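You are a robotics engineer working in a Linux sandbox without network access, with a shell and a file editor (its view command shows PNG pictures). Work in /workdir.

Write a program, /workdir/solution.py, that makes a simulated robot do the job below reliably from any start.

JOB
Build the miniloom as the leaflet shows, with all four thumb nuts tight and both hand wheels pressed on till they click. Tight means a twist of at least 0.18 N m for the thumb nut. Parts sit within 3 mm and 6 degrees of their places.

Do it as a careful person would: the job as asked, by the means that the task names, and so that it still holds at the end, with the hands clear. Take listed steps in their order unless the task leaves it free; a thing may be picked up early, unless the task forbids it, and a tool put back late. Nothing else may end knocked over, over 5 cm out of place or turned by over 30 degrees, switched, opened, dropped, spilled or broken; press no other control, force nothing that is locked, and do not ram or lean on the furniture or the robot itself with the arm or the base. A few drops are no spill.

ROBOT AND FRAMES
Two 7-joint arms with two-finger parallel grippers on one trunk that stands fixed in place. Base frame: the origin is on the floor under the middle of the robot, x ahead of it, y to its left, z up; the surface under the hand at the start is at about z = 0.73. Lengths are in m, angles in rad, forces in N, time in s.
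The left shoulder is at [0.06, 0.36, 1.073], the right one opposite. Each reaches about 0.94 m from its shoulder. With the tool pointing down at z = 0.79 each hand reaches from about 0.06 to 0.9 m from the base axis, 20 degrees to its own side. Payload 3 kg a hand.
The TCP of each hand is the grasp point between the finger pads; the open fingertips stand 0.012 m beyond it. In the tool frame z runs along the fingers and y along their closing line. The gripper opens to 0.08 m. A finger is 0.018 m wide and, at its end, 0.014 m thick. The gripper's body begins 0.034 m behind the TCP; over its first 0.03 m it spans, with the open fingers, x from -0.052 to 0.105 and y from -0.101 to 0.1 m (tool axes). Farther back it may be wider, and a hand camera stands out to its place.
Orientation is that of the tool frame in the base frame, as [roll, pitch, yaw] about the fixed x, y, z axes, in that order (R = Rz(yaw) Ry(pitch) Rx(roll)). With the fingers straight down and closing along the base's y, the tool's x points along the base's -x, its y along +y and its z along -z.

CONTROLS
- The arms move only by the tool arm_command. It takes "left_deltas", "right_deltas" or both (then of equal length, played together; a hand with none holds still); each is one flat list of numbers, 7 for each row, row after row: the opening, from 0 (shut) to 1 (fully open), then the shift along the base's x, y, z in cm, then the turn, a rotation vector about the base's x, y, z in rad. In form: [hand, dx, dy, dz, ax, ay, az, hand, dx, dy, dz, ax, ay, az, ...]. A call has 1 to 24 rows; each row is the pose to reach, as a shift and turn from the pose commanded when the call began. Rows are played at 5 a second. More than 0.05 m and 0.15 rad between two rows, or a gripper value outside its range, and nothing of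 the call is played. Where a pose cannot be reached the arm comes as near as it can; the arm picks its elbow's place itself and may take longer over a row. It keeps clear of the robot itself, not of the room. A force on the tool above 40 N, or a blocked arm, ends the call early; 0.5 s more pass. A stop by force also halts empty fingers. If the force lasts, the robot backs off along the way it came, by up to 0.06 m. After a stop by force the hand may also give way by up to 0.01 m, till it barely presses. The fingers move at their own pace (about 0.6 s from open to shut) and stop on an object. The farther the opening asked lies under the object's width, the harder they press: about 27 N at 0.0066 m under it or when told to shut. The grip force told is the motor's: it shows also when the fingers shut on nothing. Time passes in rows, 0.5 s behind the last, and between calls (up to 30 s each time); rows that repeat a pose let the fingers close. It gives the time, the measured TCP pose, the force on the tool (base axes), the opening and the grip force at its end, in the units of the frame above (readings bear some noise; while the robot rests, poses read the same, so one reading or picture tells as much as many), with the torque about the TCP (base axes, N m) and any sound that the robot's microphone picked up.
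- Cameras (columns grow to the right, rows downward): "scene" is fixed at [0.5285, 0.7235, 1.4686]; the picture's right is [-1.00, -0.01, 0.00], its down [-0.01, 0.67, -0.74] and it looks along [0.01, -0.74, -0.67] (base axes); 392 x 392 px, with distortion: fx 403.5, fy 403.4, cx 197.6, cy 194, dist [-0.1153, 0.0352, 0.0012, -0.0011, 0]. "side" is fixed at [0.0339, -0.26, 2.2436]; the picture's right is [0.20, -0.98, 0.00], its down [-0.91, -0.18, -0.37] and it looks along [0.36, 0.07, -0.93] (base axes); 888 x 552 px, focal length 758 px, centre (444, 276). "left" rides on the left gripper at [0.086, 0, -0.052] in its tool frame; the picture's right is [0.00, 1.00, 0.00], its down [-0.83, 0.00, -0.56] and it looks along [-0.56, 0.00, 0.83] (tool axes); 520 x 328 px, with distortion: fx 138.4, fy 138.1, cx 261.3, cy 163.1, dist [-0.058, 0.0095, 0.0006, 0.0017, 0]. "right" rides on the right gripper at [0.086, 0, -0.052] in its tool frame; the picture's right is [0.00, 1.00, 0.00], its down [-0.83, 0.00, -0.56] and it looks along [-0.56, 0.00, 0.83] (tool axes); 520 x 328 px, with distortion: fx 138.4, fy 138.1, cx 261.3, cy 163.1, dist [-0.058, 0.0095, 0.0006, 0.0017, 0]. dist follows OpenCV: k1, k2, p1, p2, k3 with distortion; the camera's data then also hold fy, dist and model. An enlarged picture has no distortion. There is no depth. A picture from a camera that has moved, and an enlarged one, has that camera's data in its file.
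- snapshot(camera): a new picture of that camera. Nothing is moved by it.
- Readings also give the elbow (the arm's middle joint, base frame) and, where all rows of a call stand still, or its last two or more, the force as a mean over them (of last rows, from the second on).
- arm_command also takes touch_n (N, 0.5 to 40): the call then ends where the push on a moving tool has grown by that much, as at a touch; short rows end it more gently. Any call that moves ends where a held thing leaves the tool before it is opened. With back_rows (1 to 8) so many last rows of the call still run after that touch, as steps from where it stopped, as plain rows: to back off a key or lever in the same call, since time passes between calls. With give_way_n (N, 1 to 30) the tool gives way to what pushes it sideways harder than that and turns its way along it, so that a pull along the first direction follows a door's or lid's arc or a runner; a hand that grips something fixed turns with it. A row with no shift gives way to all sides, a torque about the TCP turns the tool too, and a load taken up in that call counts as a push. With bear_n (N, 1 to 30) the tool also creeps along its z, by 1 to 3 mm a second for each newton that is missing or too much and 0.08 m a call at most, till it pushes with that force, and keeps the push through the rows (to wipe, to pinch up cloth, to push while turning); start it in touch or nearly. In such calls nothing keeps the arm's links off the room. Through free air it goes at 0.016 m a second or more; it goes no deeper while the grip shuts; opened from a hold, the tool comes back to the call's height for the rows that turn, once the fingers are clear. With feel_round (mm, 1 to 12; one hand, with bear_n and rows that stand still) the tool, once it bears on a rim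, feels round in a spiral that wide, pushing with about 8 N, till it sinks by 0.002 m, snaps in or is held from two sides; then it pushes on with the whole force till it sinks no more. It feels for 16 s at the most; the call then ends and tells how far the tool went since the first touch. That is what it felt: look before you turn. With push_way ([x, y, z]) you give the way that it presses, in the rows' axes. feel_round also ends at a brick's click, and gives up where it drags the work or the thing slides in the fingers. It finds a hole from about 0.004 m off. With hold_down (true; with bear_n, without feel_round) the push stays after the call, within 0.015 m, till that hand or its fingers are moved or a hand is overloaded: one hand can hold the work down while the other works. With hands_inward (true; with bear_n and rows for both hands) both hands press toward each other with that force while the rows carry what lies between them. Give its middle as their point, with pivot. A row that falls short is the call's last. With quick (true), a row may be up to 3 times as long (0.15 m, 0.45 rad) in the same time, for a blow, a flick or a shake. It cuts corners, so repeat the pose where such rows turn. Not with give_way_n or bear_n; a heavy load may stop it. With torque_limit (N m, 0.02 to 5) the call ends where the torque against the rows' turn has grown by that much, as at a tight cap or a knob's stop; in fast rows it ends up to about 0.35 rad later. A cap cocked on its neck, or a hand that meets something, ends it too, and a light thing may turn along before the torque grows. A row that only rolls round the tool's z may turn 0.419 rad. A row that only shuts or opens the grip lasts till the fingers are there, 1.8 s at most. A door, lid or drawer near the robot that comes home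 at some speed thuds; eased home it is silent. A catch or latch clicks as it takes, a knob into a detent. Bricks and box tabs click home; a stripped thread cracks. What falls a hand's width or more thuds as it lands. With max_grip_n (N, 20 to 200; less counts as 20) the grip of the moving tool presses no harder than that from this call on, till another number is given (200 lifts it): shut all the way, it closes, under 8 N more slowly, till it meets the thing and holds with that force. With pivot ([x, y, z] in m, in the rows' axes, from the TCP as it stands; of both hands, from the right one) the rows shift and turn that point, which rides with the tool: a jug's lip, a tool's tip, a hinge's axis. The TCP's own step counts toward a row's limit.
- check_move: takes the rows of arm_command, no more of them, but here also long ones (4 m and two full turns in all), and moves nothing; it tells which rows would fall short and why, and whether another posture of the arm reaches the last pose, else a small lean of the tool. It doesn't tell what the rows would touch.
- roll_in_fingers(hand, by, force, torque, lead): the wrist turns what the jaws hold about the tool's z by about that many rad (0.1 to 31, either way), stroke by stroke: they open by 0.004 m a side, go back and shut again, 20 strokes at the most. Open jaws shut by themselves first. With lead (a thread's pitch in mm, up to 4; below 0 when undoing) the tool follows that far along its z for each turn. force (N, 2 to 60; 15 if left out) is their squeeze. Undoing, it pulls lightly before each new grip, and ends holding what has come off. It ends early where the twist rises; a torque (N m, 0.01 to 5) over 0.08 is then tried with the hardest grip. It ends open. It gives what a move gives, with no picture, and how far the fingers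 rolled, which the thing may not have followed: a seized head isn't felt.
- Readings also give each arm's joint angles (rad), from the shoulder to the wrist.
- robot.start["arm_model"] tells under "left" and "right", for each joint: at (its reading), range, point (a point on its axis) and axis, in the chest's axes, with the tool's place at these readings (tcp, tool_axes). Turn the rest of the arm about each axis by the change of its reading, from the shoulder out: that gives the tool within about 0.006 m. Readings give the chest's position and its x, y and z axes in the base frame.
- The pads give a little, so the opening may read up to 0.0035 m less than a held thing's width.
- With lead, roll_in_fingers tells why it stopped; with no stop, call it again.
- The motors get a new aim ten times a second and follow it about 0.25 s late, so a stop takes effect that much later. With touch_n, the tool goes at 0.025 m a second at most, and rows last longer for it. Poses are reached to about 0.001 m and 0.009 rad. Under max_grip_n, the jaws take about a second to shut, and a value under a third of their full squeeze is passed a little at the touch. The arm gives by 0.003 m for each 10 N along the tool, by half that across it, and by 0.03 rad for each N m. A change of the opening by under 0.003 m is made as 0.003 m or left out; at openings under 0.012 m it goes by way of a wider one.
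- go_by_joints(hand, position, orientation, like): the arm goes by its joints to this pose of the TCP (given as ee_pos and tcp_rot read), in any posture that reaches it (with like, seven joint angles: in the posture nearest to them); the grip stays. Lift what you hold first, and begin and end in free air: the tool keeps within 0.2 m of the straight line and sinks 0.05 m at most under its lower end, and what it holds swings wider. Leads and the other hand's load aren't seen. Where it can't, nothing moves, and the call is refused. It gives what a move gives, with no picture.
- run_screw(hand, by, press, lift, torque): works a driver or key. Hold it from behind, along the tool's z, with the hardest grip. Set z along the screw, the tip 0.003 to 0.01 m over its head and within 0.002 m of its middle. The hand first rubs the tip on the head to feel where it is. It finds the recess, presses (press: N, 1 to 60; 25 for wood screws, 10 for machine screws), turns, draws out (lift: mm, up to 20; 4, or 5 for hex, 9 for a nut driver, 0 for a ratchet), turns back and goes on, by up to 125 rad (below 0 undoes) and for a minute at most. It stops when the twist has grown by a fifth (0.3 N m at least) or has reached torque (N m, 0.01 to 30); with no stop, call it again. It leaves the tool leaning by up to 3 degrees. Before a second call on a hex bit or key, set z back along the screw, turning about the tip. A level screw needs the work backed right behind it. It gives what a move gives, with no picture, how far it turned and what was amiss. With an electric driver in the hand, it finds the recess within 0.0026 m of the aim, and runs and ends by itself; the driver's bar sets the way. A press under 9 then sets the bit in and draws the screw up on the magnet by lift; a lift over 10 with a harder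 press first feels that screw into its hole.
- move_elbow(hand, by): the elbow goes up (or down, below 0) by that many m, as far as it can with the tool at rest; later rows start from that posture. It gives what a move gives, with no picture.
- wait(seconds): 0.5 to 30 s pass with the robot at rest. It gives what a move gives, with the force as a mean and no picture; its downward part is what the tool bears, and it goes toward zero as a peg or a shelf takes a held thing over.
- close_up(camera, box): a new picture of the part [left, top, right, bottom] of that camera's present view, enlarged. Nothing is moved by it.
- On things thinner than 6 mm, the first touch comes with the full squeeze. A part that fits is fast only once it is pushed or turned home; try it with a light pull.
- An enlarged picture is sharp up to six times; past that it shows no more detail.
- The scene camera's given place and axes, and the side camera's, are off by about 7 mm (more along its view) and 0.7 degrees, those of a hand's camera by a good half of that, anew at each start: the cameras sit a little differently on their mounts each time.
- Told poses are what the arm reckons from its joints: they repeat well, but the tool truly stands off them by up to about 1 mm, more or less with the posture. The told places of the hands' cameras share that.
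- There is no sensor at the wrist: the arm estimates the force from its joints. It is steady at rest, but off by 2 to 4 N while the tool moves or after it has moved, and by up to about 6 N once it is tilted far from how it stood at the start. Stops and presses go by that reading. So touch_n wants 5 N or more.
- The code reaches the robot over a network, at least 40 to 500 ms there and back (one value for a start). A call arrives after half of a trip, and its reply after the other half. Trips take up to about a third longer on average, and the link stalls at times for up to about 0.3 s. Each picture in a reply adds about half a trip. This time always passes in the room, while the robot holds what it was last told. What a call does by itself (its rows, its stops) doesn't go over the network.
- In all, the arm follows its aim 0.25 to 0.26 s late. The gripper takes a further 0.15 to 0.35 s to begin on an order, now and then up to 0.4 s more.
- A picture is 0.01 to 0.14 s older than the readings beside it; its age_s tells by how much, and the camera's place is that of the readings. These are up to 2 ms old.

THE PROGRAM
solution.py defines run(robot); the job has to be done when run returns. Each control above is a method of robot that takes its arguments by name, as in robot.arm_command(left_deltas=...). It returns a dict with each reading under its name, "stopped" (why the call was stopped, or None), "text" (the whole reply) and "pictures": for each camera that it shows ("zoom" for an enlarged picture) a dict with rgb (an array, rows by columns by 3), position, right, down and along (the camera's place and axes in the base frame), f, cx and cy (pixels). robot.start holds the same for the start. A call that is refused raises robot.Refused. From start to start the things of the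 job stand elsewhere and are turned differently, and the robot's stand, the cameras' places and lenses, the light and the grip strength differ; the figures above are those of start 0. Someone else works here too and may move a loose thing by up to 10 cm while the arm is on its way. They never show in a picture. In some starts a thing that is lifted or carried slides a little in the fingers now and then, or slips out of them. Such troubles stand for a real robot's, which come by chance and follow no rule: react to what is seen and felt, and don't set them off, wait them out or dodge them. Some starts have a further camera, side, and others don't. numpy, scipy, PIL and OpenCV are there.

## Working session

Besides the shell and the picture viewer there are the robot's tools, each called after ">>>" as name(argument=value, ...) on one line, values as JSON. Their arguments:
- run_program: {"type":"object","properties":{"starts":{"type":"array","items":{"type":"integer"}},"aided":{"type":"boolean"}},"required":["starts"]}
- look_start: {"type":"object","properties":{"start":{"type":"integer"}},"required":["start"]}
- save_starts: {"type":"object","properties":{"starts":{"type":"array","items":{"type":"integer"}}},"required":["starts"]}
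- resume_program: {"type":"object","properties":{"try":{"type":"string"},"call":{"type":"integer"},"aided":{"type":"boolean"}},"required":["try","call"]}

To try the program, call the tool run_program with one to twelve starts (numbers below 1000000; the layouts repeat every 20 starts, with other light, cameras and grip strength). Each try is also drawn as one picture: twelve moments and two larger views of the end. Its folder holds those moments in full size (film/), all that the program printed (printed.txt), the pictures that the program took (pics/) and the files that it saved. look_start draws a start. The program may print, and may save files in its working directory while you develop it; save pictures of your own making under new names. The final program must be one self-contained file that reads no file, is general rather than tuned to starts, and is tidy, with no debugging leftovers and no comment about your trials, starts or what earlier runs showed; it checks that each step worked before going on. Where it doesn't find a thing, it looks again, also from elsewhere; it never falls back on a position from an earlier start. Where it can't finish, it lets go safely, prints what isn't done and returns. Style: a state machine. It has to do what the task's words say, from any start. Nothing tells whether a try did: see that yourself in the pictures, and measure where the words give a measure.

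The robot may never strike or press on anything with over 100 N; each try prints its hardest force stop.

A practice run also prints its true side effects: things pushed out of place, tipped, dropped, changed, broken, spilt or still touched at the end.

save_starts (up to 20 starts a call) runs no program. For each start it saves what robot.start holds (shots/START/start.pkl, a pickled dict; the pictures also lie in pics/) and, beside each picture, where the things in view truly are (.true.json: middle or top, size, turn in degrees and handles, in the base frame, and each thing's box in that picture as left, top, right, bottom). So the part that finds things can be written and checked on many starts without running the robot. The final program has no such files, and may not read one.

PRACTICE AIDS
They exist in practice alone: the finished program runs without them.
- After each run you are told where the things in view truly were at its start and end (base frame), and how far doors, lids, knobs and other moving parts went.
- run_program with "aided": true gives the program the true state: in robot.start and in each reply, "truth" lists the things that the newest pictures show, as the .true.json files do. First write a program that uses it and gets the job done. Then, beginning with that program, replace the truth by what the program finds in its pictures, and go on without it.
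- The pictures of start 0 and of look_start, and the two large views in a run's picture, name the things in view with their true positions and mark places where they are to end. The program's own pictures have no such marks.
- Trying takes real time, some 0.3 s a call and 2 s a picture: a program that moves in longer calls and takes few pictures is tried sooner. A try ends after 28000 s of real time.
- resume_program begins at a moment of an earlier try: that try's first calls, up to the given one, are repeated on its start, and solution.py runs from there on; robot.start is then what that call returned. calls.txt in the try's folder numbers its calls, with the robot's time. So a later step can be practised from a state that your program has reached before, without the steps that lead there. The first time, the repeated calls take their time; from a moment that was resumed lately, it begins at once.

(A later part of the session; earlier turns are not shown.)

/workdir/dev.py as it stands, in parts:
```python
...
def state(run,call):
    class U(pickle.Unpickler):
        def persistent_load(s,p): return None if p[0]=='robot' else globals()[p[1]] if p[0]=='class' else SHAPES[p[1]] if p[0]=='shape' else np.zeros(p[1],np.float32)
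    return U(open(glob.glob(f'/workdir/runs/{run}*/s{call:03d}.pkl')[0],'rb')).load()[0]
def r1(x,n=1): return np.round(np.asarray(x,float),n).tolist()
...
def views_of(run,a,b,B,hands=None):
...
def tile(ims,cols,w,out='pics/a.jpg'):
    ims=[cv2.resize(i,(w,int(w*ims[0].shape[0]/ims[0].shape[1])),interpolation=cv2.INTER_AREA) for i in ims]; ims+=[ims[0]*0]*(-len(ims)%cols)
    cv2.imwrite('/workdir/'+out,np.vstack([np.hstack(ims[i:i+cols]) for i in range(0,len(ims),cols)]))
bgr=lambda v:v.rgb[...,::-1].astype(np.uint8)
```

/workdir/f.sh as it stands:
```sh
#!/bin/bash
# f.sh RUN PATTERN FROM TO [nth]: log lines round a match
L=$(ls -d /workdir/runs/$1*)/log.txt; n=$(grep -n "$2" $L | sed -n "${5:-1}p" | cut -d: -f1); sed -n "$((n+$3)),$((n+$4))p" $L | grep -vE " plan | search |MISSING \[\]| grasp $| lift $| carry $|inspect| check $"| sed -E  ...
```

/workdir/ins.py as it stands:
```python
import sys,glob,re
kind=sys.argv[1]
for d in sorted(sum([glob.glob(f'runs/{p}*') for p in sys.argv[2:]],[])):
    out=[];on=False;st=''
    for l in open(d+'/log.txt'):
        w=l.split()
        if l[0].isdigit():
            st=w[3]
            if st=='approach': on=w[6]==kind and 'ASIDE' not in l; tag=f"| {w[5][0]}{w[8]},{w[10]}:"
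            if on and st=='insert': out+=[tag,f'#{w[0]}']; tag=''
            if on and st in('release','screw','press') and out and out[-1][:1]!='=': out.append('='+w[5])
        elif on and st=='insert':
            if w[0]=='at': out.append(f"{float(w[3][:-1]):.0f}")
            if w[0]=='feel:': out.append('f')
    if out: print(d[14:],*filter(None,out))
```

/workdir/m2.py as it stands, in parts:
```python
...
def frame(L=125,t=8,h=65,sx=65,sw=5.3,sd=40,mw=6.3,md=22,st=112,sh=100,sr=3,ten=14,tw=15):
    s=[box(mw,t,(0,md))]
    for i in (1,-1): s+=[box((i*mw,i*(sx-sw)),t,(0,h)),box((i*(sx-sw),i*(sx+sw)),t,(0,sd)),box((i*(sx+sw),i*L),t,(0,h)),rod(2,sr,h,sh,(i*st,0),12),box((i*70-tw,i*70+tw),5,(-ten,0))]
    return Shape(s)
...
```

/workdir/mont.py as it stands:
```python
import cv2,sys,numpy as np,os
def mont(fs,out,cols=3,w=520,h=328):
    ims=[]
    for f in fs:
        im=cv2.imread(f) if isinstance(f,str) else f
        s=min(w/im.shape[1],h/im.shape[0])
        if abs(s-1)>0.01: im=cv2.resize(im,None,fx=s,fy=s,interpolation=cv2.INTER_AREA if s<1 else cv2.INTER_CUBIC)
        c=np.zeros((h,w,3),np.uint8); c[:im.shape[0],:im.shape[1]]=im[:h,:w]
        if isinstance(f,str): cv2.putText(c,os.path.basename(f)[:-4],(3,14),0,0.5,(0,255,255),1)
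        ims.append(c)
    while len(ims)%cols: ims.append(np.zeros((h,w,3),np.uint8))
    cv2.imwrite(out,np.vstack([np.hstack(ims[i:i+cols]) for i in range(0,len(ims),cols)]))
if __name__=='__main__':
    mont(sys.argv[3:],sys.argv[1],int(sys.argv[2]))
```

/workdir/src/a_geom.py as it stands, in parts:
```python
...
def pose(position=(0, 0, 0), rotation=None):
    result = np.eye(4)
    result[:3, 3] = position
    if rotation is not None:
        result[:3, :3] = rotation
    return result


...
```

>>> resume_program(try="029_start83", call=217)

```text
start 83: the program ran to its end; ended at 632 s after 184 calls; force stops 0; side effects: sl keeper0 is still touched; picture: runs/030_start83/film.png
truly, at the start (base frame, m): side frame middle [0.43, 0.245, 0.79], turned -90.0 degrees; keeper strip middle [0.423, 0.294, 0.735], turned -88.0 degrees; cross rail middle [0.42, 0.349, 0.736], turned 2.0 degrees; loom beam middle [0.524, 0.418, 0.743], turned -87.0 degrees; heddle block middle [0.229, 0.077, 0.76], turned -54.0 degrees; side frame middle [0.43, -0.115, 0.79], turned -90.0 degrees; keeper strip middle [0.389, -0.168, 0.735], turned -91.0 degrees; cross rail middle [0.383, -0.217, 0.736], turned -7.0 degrees; loom beam middle [0.524, -0.287, 0.743], turned -90.0 degrees; heddle block middle [0.245, -0.237, 0.76], turned -139.0 degrees; stretcher middle [0.43, 0.468, 0.747], turned 0.0 degrees; small heddle middle [0.43, -0.338, 0.773], turned 0.0 degrees; thumb nut middle [0.226, 0.2, 0.736], turned 171.0 degrees; thumb nut middle [0.26, 0.314, 0.736], turned 122.0 degrees; hand wheel middle [0.25, 0.44, 0.761], turned 90.0 degrees; thumb nut middle [0.326, -0.284, 0.736], turned 105.0 degrees
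truly, at the end (base frame, m): side frame middle [0.404, 0.153, 0.794], turned -90.0 degrees; keeper strip middle [0.405, 0.151, 0.866], turned 90.0 degrees; cross rail middle [0.42, 0.349, 0.736], turned 2.0 degrees; loom beam middle [0.339, 0.057, 0.795], turned 0.0 degrees; heddle block middle [0.213, 0.071, 0.76], turned 0.0 degrees; side frame middle [0.403, -0.026, 0.794], turned -90.0 degrees; keeper strip middle [0.403, -0.026, 0.821], turned 90.0 degrees; cross rail middle [0.383, -0.217, 0.736], turned -7.0 degrees; loom beam middle [0.468, 0.056, 0.795], turned 0.0 degrees; heddle block middle [0.245, -0.237, 0.76], turned -139.0 degrees; stretcher middle [0.404, 0.064, 0.775], turned -90.0 degrees; small heddle middle [0.43, -0.338, 0.773], turned 0.0 degrees; thumb nut middle [0.226, 0.2, 0.736], turned 171.0 degrees; thumb nut middle [0.26, 0.314, 0.736], turned 122.0 degrees; hand wheel middle [0.25, 0.44, 0.761], turned 90.0 degrees; thumb nut middle [0.326, -0.284, 0.736], turned 105.0 degrees
35 piv -1 STOP
(0, 0, 0) 1.2 e1 [-0.3, 0.6, 1.0, 0.6, -4.7] e2 [0.1, -0.1] 0.3 F [0.0, 0.0, -1.0] sh 29 piv -0 
(0, 0, 0) 0 e1 [-0.4, -0.2, -5.3, -2.9, -4.7] e2 [0.3, 0.2] 4.3 F [-1.0, 0.0, -1.0] sh 28 piv -1 
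(0, 0, 0) 1.2 e1 [-0.5, 0.3, -3.5, -0.4, -3.5] e2 [0.1, -0.1] 3.5 F [1.0, 0.0, -1.0] sh 29 piv -0 
(0, 0, 0) 0 e1 [-0.1, -0.4, -5.1, -0.3, -2.7] e2 [0.2, 0.7] 6.5 F [0.0, 0.0, 0.0] sh 29 piv -1 
(0, 0, 0) 1.2 e1 [0.1, 0.1, 3.8, 3.8, 4.1] e2 [0.8, -0.0] 1.1 F [-2.0, 1.0, -0.0] sh 29 piv -3 
(1, 0, 0) 0 e1 [-0.1, 0.1, -7.5, -4.9, -2.0] e2 [0.4, -0.0] -1.0 F [-1.0, -0.0, 0.0] sh 35 piv -1 STOP
(1, 0, 0) 1.2 e1 [-0.1, -0.2, -5.4, 2.7, 7.3] e2 [0.0, 0.1] -0.0 F [-0.0, 0.0, -1.0] sh 29 piv -0 
(-1, 0, 0) 0 e1 [-0.2, 1.0, 3.7, 2.2, -0.8] e2 [0.2, -0.6] -0.8 F [-0.0, 0.0, -0.0] sh 35 piv -3 STOP
(-1, 0, 0) 1.2 e1 [-0.1, -0.9, 3.6, -0.3, -1.5] e2 [-0.2, 0.6] -1.5 F [0.0, 0.0, -1.0] sh 29 piv -1 
(0, 1, 0) 0 e1 [-0.4, -0.7, 3.7, -0.5, -1.8] e2 [0.5, 0.7] -1.7 F [-0.0, 1.0, 0.0] sh 29 piv 0 
(0, 1, 0) 1.2 e1 [-0.1, 0.2, 6.6, 3.5, 0.8] e2 [0.8, 0.0] 2.0 F [-1.0, 1.0, -1.0] sh 29 piv 2 
(0, -1, 0) 0 e1 [-0.1, -0.4, 6.9, 4.2, 0.6] e2 [-0.0, -0.3] 0.7 F [-1.0, 0.0, 3.0] sh 35 piv 1 STOP
(0, -1, 0) 1.2 e1 [-0.4, -0.0, 6.6, 6.2, -0.4] e2 [1.1, -0.5] -0.3 F [-0.0, 1.0, 0.0] sh 35 piv 0 STOP
(0, 0, 8) 0 e1 [0.1, -0.2, -5.8, 0.2, -0.2] e2 [0.4, -0.4] -0.3 F [-1.0, 1.0, 4.0] sh 30 piv 51 
(0, 0, 8) 1.2 e1 [0.1, 0.3, -3.7, -0.8, 0.1] e2 [-0.4, -0.3] 0.6 F [-0.0, 1.0, 0.0] sh 28 piv -2 
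(0, 0, -8) 0 e1 [-0.0, 0.1, 3.5, -2.5, -1.4] e2 [0.6, -0.7] -0.6 F [-0.0, 2.0, 1.0] sh 30 piv -18 
(0, 0, -8) 1.2 e1 [0.4, -0.6, -3.7, -1.0, 0.8] e2 [-0.4, 0.3] -1.0 F [-1.0, 0.0, 2.0] sh 30 piv -15 
(1.8, 0, 0) 0 e1 [0.2, 0.4, 4.1, -3.2, -1.3] e2 [0.0, -0.9] -0.3 F [0.0, 0.0, 1.0] sh 35 piv -4 STOP
(1.8, 0, 0) 1.2 e1 [-0.3, 0.3, 8.3, 1.7, -0.8] e2 [0.6, -0.8] -0.6 F [-1.0, 0.0, 2.0] sh 35 piv 3 STOP
(-1.8, 0, 0) 0 e1 [-0.1, 0.2, -2.0, 0.2, 4.2] e2 [-0.1, 0.0] -3.8 F [-0.0, 0.0, -0.0] sh 35 piv 1 STOP
(-1.8, 0, 0) 1.2 e1 [0.2, -0.2, -2.1, 3.0, -0.2] e2 [0.5, 0.3] 0.8 F [3.0, 0.0, 1.0] sh 29 piv -1 
(0, 1.8, 0) 0 e1 [0.5, 0.4, 7.1, -1.8, 0.5] e2 [0.4, -0.7] 0.6 F [0.0, 1.0, -0.0] sh 29 piv -0 
(0, 1.8, 0) 1.2 e1 [0.3, 0.3, -2.0, -0.8, -0.1] e2 [-0.6, -0.3] -0.1 F [0.0, 0.0, -1.0] sh 29 piv 0 
(0, -1.8, 0) 0 e1 [0.2, 0.1, -2.1, 0.4, -0.5] e2 [0.2, 0.0] -0.5 F [-2.0, 1.0, 1.0] sh 35 piv 0 STOP
(0, -1.8, 0) 1.2 e1 [-0.2, -0.6, 5.9, -0.7, 1.8] e2 [0.1, 0.3] 1.9 F [-1.0, -0.0, -1.0] sh 29 piv 1
```

```bash
cd /workdir; W=190 ./f.sh 029_start67 "129 N" -12 3 | grep -v "loom\|held"; for k in frame stretcher beam nut wheel block heddle; do echo $k; python3 ins.py $k 027 029 | sed -E 's/\| [lr][-0-9,]+: #[0-9]+ (-?[0-9] )?=[-0-9.]+ ?//g' | awk 'NF>1'; done
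```

```text
   reach: right hand out of reach approached as far as the arm can: row 1
273 t665 set_down short 39.4 err [-0 0.7 0 -3.8 -3.6 -4.2] F [-0.4 1.4 -1.7] w 15.9
   stop: stopped in row 12 (right hand): touch
      at [0.4 -0.4 5.4]
275 t669 recover  q [0.1 0.5 0.1 2.3 0.1 0.9 -3]
275 t669 withdraw 
   reach: right hand out of reach approached as far as the arm can: row 1
   stop: stopped in row 3 (right hand): the force on the tool passed its limit at 129 N (the readings are from after th
      at [2.4 0.2 129.4]
283 t687 recover  q [-1.4 -0.3 2.4 2.8 1.1 -0.4 0]
283 t687 withdraw 
frame
49 | r20,0: #64 11 f -0 #71 0 =0.5
50 | r20,0: #63 6 f #70 14 f 1 =1.1 
51 | r20,0: #61 12 f -0 =-0.0
52 | r20,0: #107 12 f 0 =0.4
53 | r20,0: #62 12 f -0 =-0.1 
55 | l20,0: #69 16 f 3 f 3 =2.9 
56 | l20,0: #84 13 f 0 =0.1
57 | r20,0: #63 12 f 0 =0.3 | l20,0: #107 11 f 0 #114 14 f 1 =0.6
58 | l20,0: #84 12 f -0 =-0.0 
59 | r20,0: #86 11 f -0 #93 12 f 0 =0.3 
63 | l20,0: #123 11 f -0 =-0.2 
60 | r20,0: #61 11 f #68 14 f 1 =1.3 
61 | r20,0: #73 12 f 0 =0.3 | l20,0: #97 4 f #104 14 f 1 =0.9
64 | r20,0: #103 10 f -1 =-1.0
65 | r20,0: #62 12 f 1 =0.8 
66 | r20,0: #68 12 f 1 =0.9 
67 | r20,0: #64 12 f 0 =0.1 | l20,0: #86 11 f 0 =0.4
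68 | r20,0: #66 12 f 0 =0.3 | l20,0: #88 12 f -0 =-0.1
74 | l20,0: #107 11 f -0 =-0.1
77 | r20,0: #63 11 f 1 #70 12 f 1 =0.9 
78 | l20,0: #61 10 f #68 13 f 0 =0.4 | r20,0: #108 11 f #115 =0.2
stretcher
50 | l-20,0: #135 4 f 
54 | l-20,0: #124 10 f 1 =0.9
60 | l-20,0: #110 5 f 1 =0.7
67 | l-20,0: #106 4 f #113 2 =2.1
beam
61 | r-10,0: #183 18 f 0 #190 2 =2.4
67 | l-10,0: #133 4 f 4 #140 1 =1.0 
nut
52 | r0,0: #426 11 f 6 =5.5 
53 | r0,0: #379 12 f 6 =6.4 
58 | l0,0: #619 12 f 6 =6.0 
59 | r0,0: #310 12 f 6 =6.2 | l0,0: #486 13 f 7 =6.8 
63 | r0,0: #500 11 f 6 =5.7 
66 | r0,0: #354 12 f 6 =6.3 | l0,0: #434 12 f 6 #443 17 f 6 #452 18 f 6 =6.0 
68 | l0,0: #362 12 f 6 =5.7 
74 | r0,0: #569 12 f 6 =6.0
77 | r0,0: #476 15 f 7 =7.2 
wheel
50 | r-6,-30: #1254 0 f -0 #1261 =-2.2
53 | r-6,-30: #836 0 f -1 #843 =-0.9 | l0,0: #960 -1 f f #970 -0 f #977 0 f #995 0 f #1002 0 f #1009 -0 f
59 | l0,0: #773 0 f -0 =-3.8
60 | r-6,-30: #686 -0 f #693 =-2.4
62 | r-6,-30: #666 1 f -0 #675 =-1.6 
77 | r-6,-30: #698 0 f #705 =-1.8
block
52 | r-7,15: #794 7 f -0 =-0.5
57 | l0,0: #1095 8 f -1 =-0.6
58 | l7,-15: #1061 8 f -1 =-0.8
60 | l0,0: #728 8 f -1 =-0.7 | r0,0: #751 9 f 0 =0.2
64 | l16,-72: #820 8 f -1 =-0.6 
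65 | r0,0: #745 7 f -0 =-0.3 
66 | r0,0: #713 8 f -0 =-0.1 | l7,-15: #737 9 f -0 =-0.2
68 | l-7,15: #923 7 f 0 =0.2
74 | r8,-90: #794 8 f -1 =-0.6 
78 | r23,-45: #806 9 f 0 =0.4
heddle
52 | r-25,0: #835 #840 2 =1.7
54 | r-25,0: #1065 #1070 19 17 f 7 f 6 #1078 16 f 6 f 1 =0.7
55 | l-25,0: #938 29 f 24 f 13 #946 #951 19 19 f 0 =0.5
57 | r-25,0: #1136 #1141 19 19 f 2 =2.1
58 | r-25,0: #1104 #1109 17 17 f 2 =2.0
59 | r-94,0: #903 #908 =1.9
63 | r94,0: #1067 #1072 18 18 f 0 =0.5
60 | r-25,0: #772 #777 14 f 2 =1.6
62 | r-25,0: #793 #798 2 =2.4
64 | r-25,0: #932 #937 =1.7
65 | r-25,0: #785 #790 2 =2.0
66 | r-25,0: #759 #764 2 =1.7
68 | r-25,0: #945 #950 17 17 f 3 f 1 #958 20 20 f 16 f 1 =0.8
74 | r-25,0: #837 #842 4 f #849 4 f #856 1 =1.0
77 | r-25,0: #776 f 4 #782 20 19 f 4 f #794 24 10 f #801 18 18 f 6 f #811 51 f 33 f #819 41 f #826 54 f 36 f 30 f =1.6 | r-45,0: #853 #858 4 f #869 14 f 8 f 2 =2.4
78 | r-25,0: #827 #832 3 f #841 16 14 f 2 =2.4
```

```bash
cd /workdir && sed -n 273,290p runs/029_start67/calls.txt | cut -c1-100; cat > /tmp/t.py <<'E'
from dev import *
r='029_start67'
for c in (273,275,283,287,288,290):
    try: B=state(r,c)
    except Exception: continue
    print(c,r1(B.arm.pose[:3,3]*1e3,0),r1(B.arm.pose[:3,:3].T,2),r1(B.arm.joints),r1(B.job.target.frame[:3,3]*1e3,0),r1(B.held[:3,3]*1e3),r1(B.held[2,:3],2),r1(B.arm.force))
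E
python3 /tmp/t.py; W=200 ./f.sh 029_start67 "129 N" -24 12 | cut -c1-200
```

```text
273 664.9 s arm_command
274 665.2 s close_up
275 668.9 s arm_command
276 671.5 s arm_command
277 673.2 s arm_command
278 673.6 s close_up
279 680.2 s arm_command
280 682.6 s arm_command
281 685.2 s move_elbow
282 686.8 s arm_command
283 689.1 s arm_command
284 689.5 s close_up
285 693.7 s move_elbow
286 698.9 s arm_command
287 701.3 s arm_command
288 702.9 s arm_command
289 704.1 s arm_command
290 706.1 s arm_command
273 [426.0, -263.0, 778.0] [[0.81, 0.03, -0.59], [0.04, -1.0, 0.0], [-0.59, -0.03, -0.81]] [0.1, 0.4, 0.1, 2.3, 0.1, 1.0, -3.0] [400.0, -265.0, 735.0] [-18.5, -0.0, 18.5] [0.6, -0.0, -0.8] [-0.4, 1.4, -1.7]
275 [418.0, -265.0, 745.0] [[0.82, 0.04, -0.58], [0.05, -1.0, 0.0], [-0.58, -0.03, -0.82]] [0.1, 0.5, 0.1, 2.3, 0.1, 0.9, -3.0] [400.0, -265.0, 735.0] [-11.4, -0.0, 14.3] [0.58, -0.0, -0.81] [-3.6, 0.5, 6.2]
283 [409.0, -137.0, 879.0] [[-0.8, 0.01, -0.59], [0.01, 1.0, -0.0], [0.59, -0.01, -0.8]] [-1.4, -0.3, 2.4, 2.8, 1.1, -0.4, 0.0] [424.0, -137.0, 735.0] [-4.8, 0.0, 21.8] [0.59, -0.0, -0.81] [1.7, -1.0, 1.2]
   stop: stopped in row 12 (right hand): touch
      at [-0.8 0.2 20.4]
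   stop: stopped in row 3 (right hand): the force on the tool passed its limit at 40 N (the readings are from after the
   feel: the right tool went since the first touch: [0.0012 0.0008 0.0004] | stops so far: 1 the hardest at 40 N | stopped in row 3 (right hand): the force on the tool passed its limit at 40 N (the re
      at [0.8 1.2 19.7]
   held [0.66 0.66] 166 [-9.8 0.1 -9.8 0.2 -88.2 0.2]
   loom [0 0] 0 [-14.8 -1.1 0.4 0.8 0.7 -27.6]
266 t643 recover  q [-0.8 -0.5 1.5 2.9 -0.8 -0.1 1.6]
266 t643 withdraw 
   loom [0 0] 0 [-14.8 -1.1 0.4 0.8 0.7 -27.6]
   held [0.97 0.67] 167 [9.5 0 14.1 -0.3 204 0.2]
   reach: right hand out of reach approached as far as the arm can: row 1
273 t665 set_down short 39.4 err [-0 0.7 0 -3.8 -3.6 -4.2] F [-0.4 1.4 -1.7] w 15.9
   held [0.79 0.78] 165 [7.1 0 -4.2 0 -12.9 0.1]
   stop: stopped in row 12 (right hand): touch
      at [0.4 -0.4 5.4]
275 t669 recover  q [0.1 0.5 0.1 2.3 0.1 0.9 -3]
275 t669 withdraw 
   loom [0 0] 0 [-14.8 -1.1 0.4 0.8 0.7 -27.6]
   held [0.81 0.74] 165 [6.6 0 7.5 -0 10.5 0.1]
   loom [0 0] 0 [-163.9 92.5 0 0 0 -876.6]
   reach: right hand out of reach approached as far as the arm can: row 1
   stop: stopped in row 3 (right hand): the force on the tool passed its limit at 129 N (the readings are from after th
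      at [2.4 0.2 129.4]
283 t687 recover  q [-1.4 -0.3 2.4 2.8 1.1 -0.4 0]
283 t687 withdraw 
   loom [0 0] 0 [-163.9 92.5 0 0 0 -876.6]
   held [0.89 0.85] 173 [12.3 0 -2.7 -0.6 141.6 -0.3]
   reach: right hand out of reach approached as far as the arm can: row 1
   stop: stopped in row 4 (right hand): the force on the tool passed its limit at 42 N (the readings are from after the
      at [1.3 1.1 90.1]
289 t703 recover  q [0.8 0.5 -0.4 2.1 0.4 1.4 -3]
289 t703 withdraw 
289 t703 finish short 90.1 err [1.3 1.1 0 4.9 1.3 5.4] F [1.6 0.9 1] w 16.1
```

View /workdir/runs/029_start67/film.png

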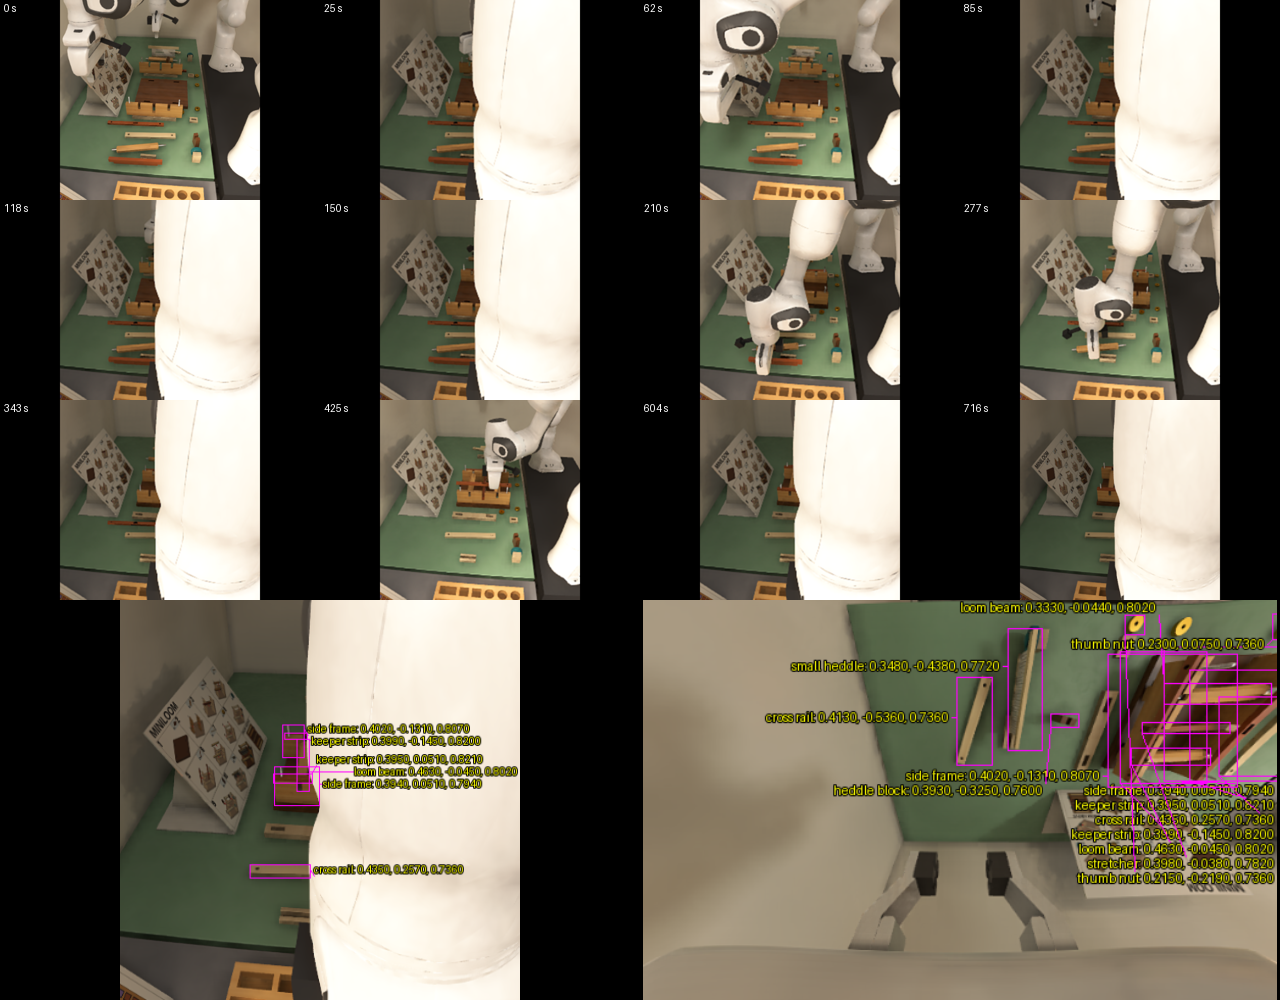

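```bash
cd /workdir
W=150 ./f.sh 029_start61 "approach == .* keeper" 0 42 1 | grep -v "stop: .*touch\|stop: .*sank"; python3 ins.py nut 029_start68; grep -E "(screw|release).* h " runs/029_start68/log.txt | awk '{printf "%s%s/%s/%s ", ($4=="release"?"R":""),$6,$(NF-6),$(NF-4); if($4=="release")print $1, $NF}'
```

```text
195 t397 approach == right keeper mid -30 pitch 0 cost 1.4 from [4 -236 -15] to [-4 -86 72] 
   locate keeper [0.98 1 0.93] [0.7 -0.8 0 0 0 -0.9]
204 t412 sight short -66.1 err [8.5 -152.4 0 -0.7 4.4 36.5] F [2.1 0.1 0.1] w 15.5
   stop: stopped in row 7 (right hand): the held thing left the tool; the commanded pose is now the measured one
      at [8.5 -143.1 59.8]
   heard: heard: thud
205 t414 recover  q [0.3 0.2 -0.1 2.3 0 0.6 0.1]
   cand keeper False [0.83 0.82 0.89] [609 -274 735] [-0 0 1]
215 t429 approach == right keeper mid -30 pitch 0 cost 1.4 from [4 -239 -15] to [-4 -86 72] 
   locate keeper [0.98 1 0.93] [0.6 -0.4 0.1 0 -0 0.3]
223 t445 sight short -66.5 err [7.8 -154.3 0 2.5 4.4 27.5] F [0.8 -0.5 0] w 15.5
   held [0.97 0.89] 166 [-0.6 -0.7 -0.2 0.2 -4 0.1]
   loom [0.91 0.9] 274 [-3.3 4.4 0.4 0.3 1.3 -3.2]
225 t448 align short 60.2 err [0.4 -0.4 0 -4.2 -8.3 -3.5] F [0.5 -0.1 0] w 15.5
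   held [0.96 0.93] 147 [0.2 -0.2 0.1 0.1 -1.2 0.4]
   loom [0.94 0.93] 496 [-3.3 4.3 0.3 0.3 2.2 -2.3]
227 t450 insert short 40.2 err [-0.7 -0.1 0 1.1 -2.4 -4.8] F [0 -0.3 -0.4] w 15.5 q [0.7 0.4 -0.3 2.2 0.2 0.6 0.3]
      at [0.2 -0.3 13.1]
   feel: the right tool went since the first touch: [0.0005 0.002 -0.001] | stopped in row 3 (right hand): it sank and bears again or is held from two
      at [0.7 2.6 12]
   held [0.95 0.91] 170 [-0.4 0.3 -2.8 -0 -73.5 -1.2]
   loom [0.87 0.83] 263 [-3.3 4.4 0.5 0.5 0.6 -3.5]
232 t464 align short 45.6 err [0.9 2.7 0 -0.6 -67.3 0.6] F [0.4 -1.5 -3.3] w 15.5
   held [0.91 0.59] 149 [1 0.1 0 -0.1 3 1.2]
   loom [0.78 0.67] 514 [-3.2 5.6 0.7 1.1 1.7 -3.6]
   held [0.96 0.95] 142 [0.1 -0.4 -0.1 0.1 2.6 0.2]
   loom [0.75 0.62] 753 [-3.2 6.7 0.7 0.5 1.9 -2.6]
   held [0.97 0.96] 138 [0.9 0.1 -2.2 0 7.4 -0.8]
   loom [0.8 0.69] 987 [-3.2 6.9 0.7 0.4 2.3 -2]
68 | r0,0: #270 6 =6.2 | l0,0: #362 12 f 6 =5.7 | r0,0: #476 =-2.0 | r0,0: #736 6 =6.2
6.2/6.2/0 7.0/6.4/0 6.1/5.7/0 5.8/5.1/0 4.5/4.3/0 4.3/3.5/0 3.9/2.8/0 2.1/1.9/0 1.6/1.8/0 2.6/1.3/0 1.6/0.7/0 0.7/0.4/1 -0.1/0.3/1 R-0.9/0.3/2 344 0.1
5.7/5.7/0 6.1/5.8/0 6.2/5.1/0 5.0/3.9/0 4.0/3.2/0 2.4/2.4/0 1.8/1.7/0 1.4/1.0/0 1.6/0.9/0 0.8/0.4/0 0.6/0.3/0 0.0/0.3/1 R-0.5/0.3/2 433 0.1
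-2.0/-2.0/0 -2.8/0.3/0 -2.7/0.3/0 -3.1/0.3/0 -3.0/0.3/0 -2.2/0.3/0 -2.5/0.3/0 -2.3/0.3/0 -1.9/0.3/0 -2.3/0.3/0 -2.0/0.3/0 -2.1/0.3/0 -2.6/0.3/0 -3.0/0.3/0 -2.7/0.3/0 -2.9/0.3/0 -2.3/0.3/0 -2.1/0.3/0 -2.7/0.3/0 -2.6/0.3/0 -2.9/0.3/0 -2.9/0.3/0 -2.9/0.3/0 -3.1/0.3/0 R-3.4/0.3/0 632 0.0
R0.1/0.3/0 692 28.6
R0.3/0.3/0 715 28.5
6.2/6.2/0 6.8/5.9/0 5.2/5.2/0 4.9/4.5/0 4.5/3.8/0 3.9/3.1/0 2.7/2.4/0 2.0/1.6/0 1.4/1.0/0 1.4/0.8/0 0.8/0.7/1 R0.4/0.6/2 799 0.1
```

```bash
cd /workdir && W=160 ./f.sh 029_start68 "left the tool" -4 22 | grep -v "loom\|held"; W=200 ./f.sh 029_start68 "^692 " -26 1 | grep -v "loom\|held"; python3 -c "
from dev import *
r='029_start68'; B=state(r,476)
V=views_of(r,445,490,B)
print([v.n for v in V])
tile([bgr(v) for v in V if v.n>462][:6],3,450)"
```

```text
448 t867 sight short -88.2 err [-216.8 -252.4 0 -5.5 -0.3 122.5] F [-0.9 3.1 -2.6] w 24.9
      at [-217.2 -253.1 21.1]
449 t869 recover  q [0.2 -0.1 -0.3 2.8 -0.1 0.4 -1.8]
   cand nut False [0.9 0.93 0.87] [404 -436 736] [-0 -0 1]
461 t889 approach == right nut mid 0 pitch 0 cost 2.1 from [-152 -352 -14] to [108 -89 94] 
   locate nut [0.7 1 0.07] [0.2 -0.7 -0 -0 -0 2.1]
   locate nut [0.09 0 0] [0 0 0 0 0 0]
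   locate nut [0.09 0 0] [0 0 0 0 0 0]
   locate nut [0.02 0 0.08] [-0.1 -0.2 -0 -0 0 -1.2]
471 t908 sight short -88.3 err [-260.2 -262.7 0 4.7 1.7 -176.5] F [0 0 -2.7] w 25.3
474 t914 align short 31.6 err [-0.3 0.7 0 72.4 0.7 -9.4] F [-0.7 0.5 -0.2] w 25.3
   locate nut [0.92 0.93 0.96] [1.1 0.8 0.1 0 -0 -19.7]
   locate nut [0.71 0.53 0.96] [2.2 1.1 0.2 0 -0 52.7]
   locate nut [0.71 0.53 0.96] [2.2 0.8 0.2 0 -0 24.9]
   locate nut [0.93 0.93 0.96] [0.2 -0 0.1 0 -0 -14.6]
672 t1358 approach == right nut mid 1 pitch -30 cost 3.5 from [-185 -5 -14] to [-192 -2 -14] ASIDE
   locate nut [0.96 0.97 0.97] [-1 0.2 0.2 0 -0 5.2]
   locate nut [0.71 0.51 0.96] [4.3 0.9 0.3 0 -0 -20.7]
   locate nut [0.71 0.51 0.96] [4.3 0.6 0.3 0 -0 175]
   locate nut [0.96 0.97 0.96] [0 -0 0.2 0 -0 -0.9]
   reach: right hand out of reach approached as far as the arm can: row 2 (row 2: joint 6 at its end (1 is at the shoulder); short by 0.022 m and 0.0 rad)
686 t1385 recover  q [0.5 0.3 0.2 2.9 0 -0.6 -0.1]
686 t1385 withdraw 
   reach: right hand out of reach approached as far as the arm can: row 2 (row 2: joint 6 at its end (1 is at the shoulder); short by 0.022 m and 0.017 rad)
688 t1387 recover  q [0.5 0.3 0.2 2.9 0 -0.6 -0.1]
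688 t1387 withdraw 
690 t1394 set_down short 40.5 err [-0.2 -0.3 0 -0.4 -1.4 1.2] F [0.4 2.3 0.3] w 24.6
   stop: stopped in row 12 (right hand): touch
      at [-0.2 -0.1 0.1]
692 t1398 release short 0.1 err [-0.2 -0.1 0 0.9 -0.3 1.5] F [0.8 0.7 1.2] w 24.6 h 0.3 proofs 0 roll 1.0 gf 28.6
[454, 456, 458, 461, 466, 467, 474, 476, 484]
```

View /workdir/pics/a.jpg

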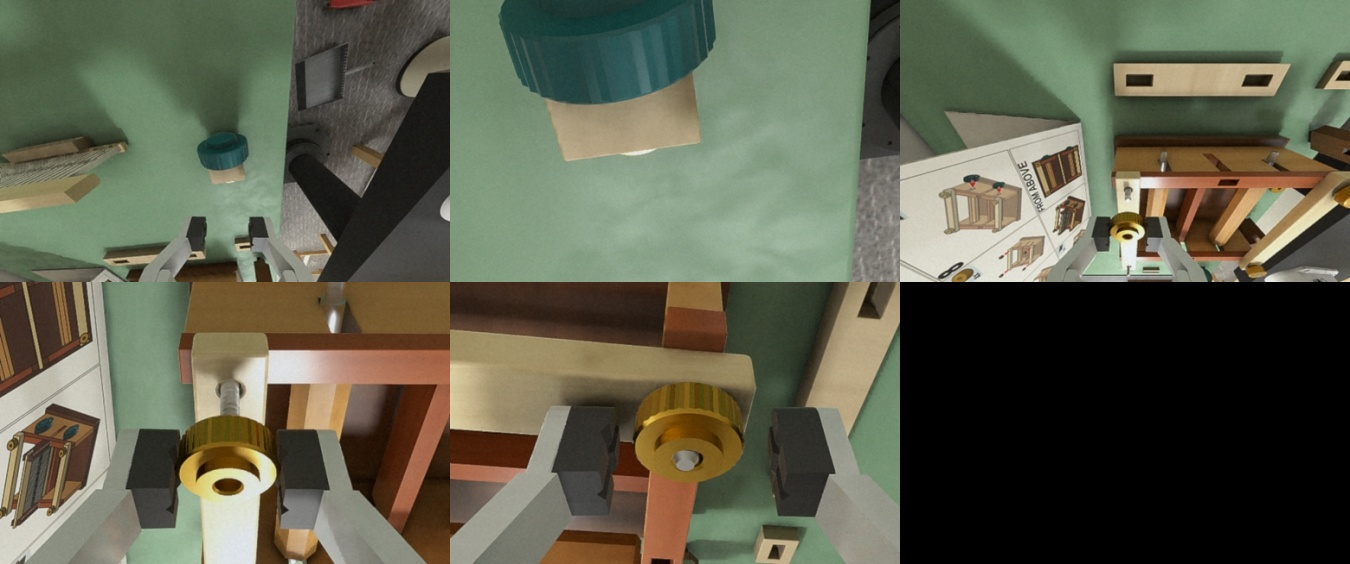

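```bash
cd /workdir; W=150 ./f.sh 029_start77 "^776 " -7 30 | grep -v "stop: \|feel:"; python3 -c "
from dev import *
r='029_start77'; B=state(r,782)
V=views_of(r,770,802,B)
print([v.n for v in V])
import glob
tile([cv2.imread(f)[:,-780:] for n in (776,780,782,792,799,801) for f in glob.glob(f'runs/{r}/o{n}_*')][:4],2,780)"
```

```text
771 t1546 sight short -47.0 err [81.7 -385.3 0 -4.7 -0.6 -1582.9] F [-1.7 0.8 -0.9] w 7.4
   held [0.92 0.75] 156 [1 -1 -1.9 3.3 24 2.2]
   loom [0.8 0.75] 438 [-0.2 5.9 -0.6 -0.9 -1.6 -15.4]
774 t1553 align short 105.9 err [1.4 -1.1 0 -18.1 0 10.9] F [-0.6 -0.3 0.5] w 7.4
   held [0.93 0.72] 140 [-0.3 -0.1 -0 2.8 -1.3 0.8]
   loom [0.83 0.79] 929 [-0.5 6.1 -1 -1.5 -1.4 -14.1]
776 t1556 insert short 83.5 err [0.3 0 0 4.7 -6.4 -1.2] F [0 -1.2 0.5] w 7.4 q [0.5 0.2 0 2.1 0 0.8 -1]
      at [0.1 -2.1 4.4]
780 t1567 align short 4.4 err [0.1 -2.1 0 -47.4 -10.7 -3.1] F [0.6 -0.5 2.1] w 7.4
   held [0.97 0.81] 133 [-0.2 -0.1 -0 2.2 -5.3 -0.6]
   loom [0.86 0.86] 1369 [-0.7 6 -0.9 -2.6 -1.2 -12.5]
782 t1570 insert short 21.7 err [1.4 -2.2 0 9.2 -0.7 -4.2] F [-1.4 -8.9 5.3] w 7.4 q [0.5 0.3 0.1 2.1 0 0.7 -1]
      at [1.7 -3.3 20.1]
      at [2 -3.4 18.9]
      at [1.1 -3.5 3.6]
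   held [0.97 0.79] 130 [1.1 0 -4.7 2.8 -84.9 -0.3]
   loom [0.64 0.58] 458 [-1.8 6.8 0 -1.1 -1.9 -14.5]
788 t1596 align short 17.1 err [-2 -6.1 0 56.5 -6 13.7] F [1.8 -3.6 -9.1] w 7.5
   held [0.87 0.66] 127 [-0.1 -0.1 0.1 1 -3.2 -0.1]
   loom [0.78 0.7] 886 [-1.3 6.6 -0.7 -1.9 -1.8 -15.8]
   held [0.98 0.72] 101 [2.7 0.3 -4.9 0.5 -191 1.8]
   loom [0.81 0.75] 1330 [-1.4 6.7 -0.7 -3.9 -1.2 -16.2]
   held [0.96 0.64] 98 [3 -0.1 -3.6 -1.1 -197.6 -0.4]
   loom [0.79 0.7] 1705 [-1.5 6.6 -0.6 -4.6 -1.5 -15.5]
794 t1606 insert short 21.6 err [1 -2.7 0 199.8 -3.1 -9.1] F [-2.3 -26.1 25.2] w 7.7 q [0.6 0.4 0 2 -0.3 0.9 -0.8]
      at [2.2 -0.7 23.5]
      at [-0.3 0.3 10.4]
[774, 776, 782, 788, 790, 792, 794, 799, 801]
```

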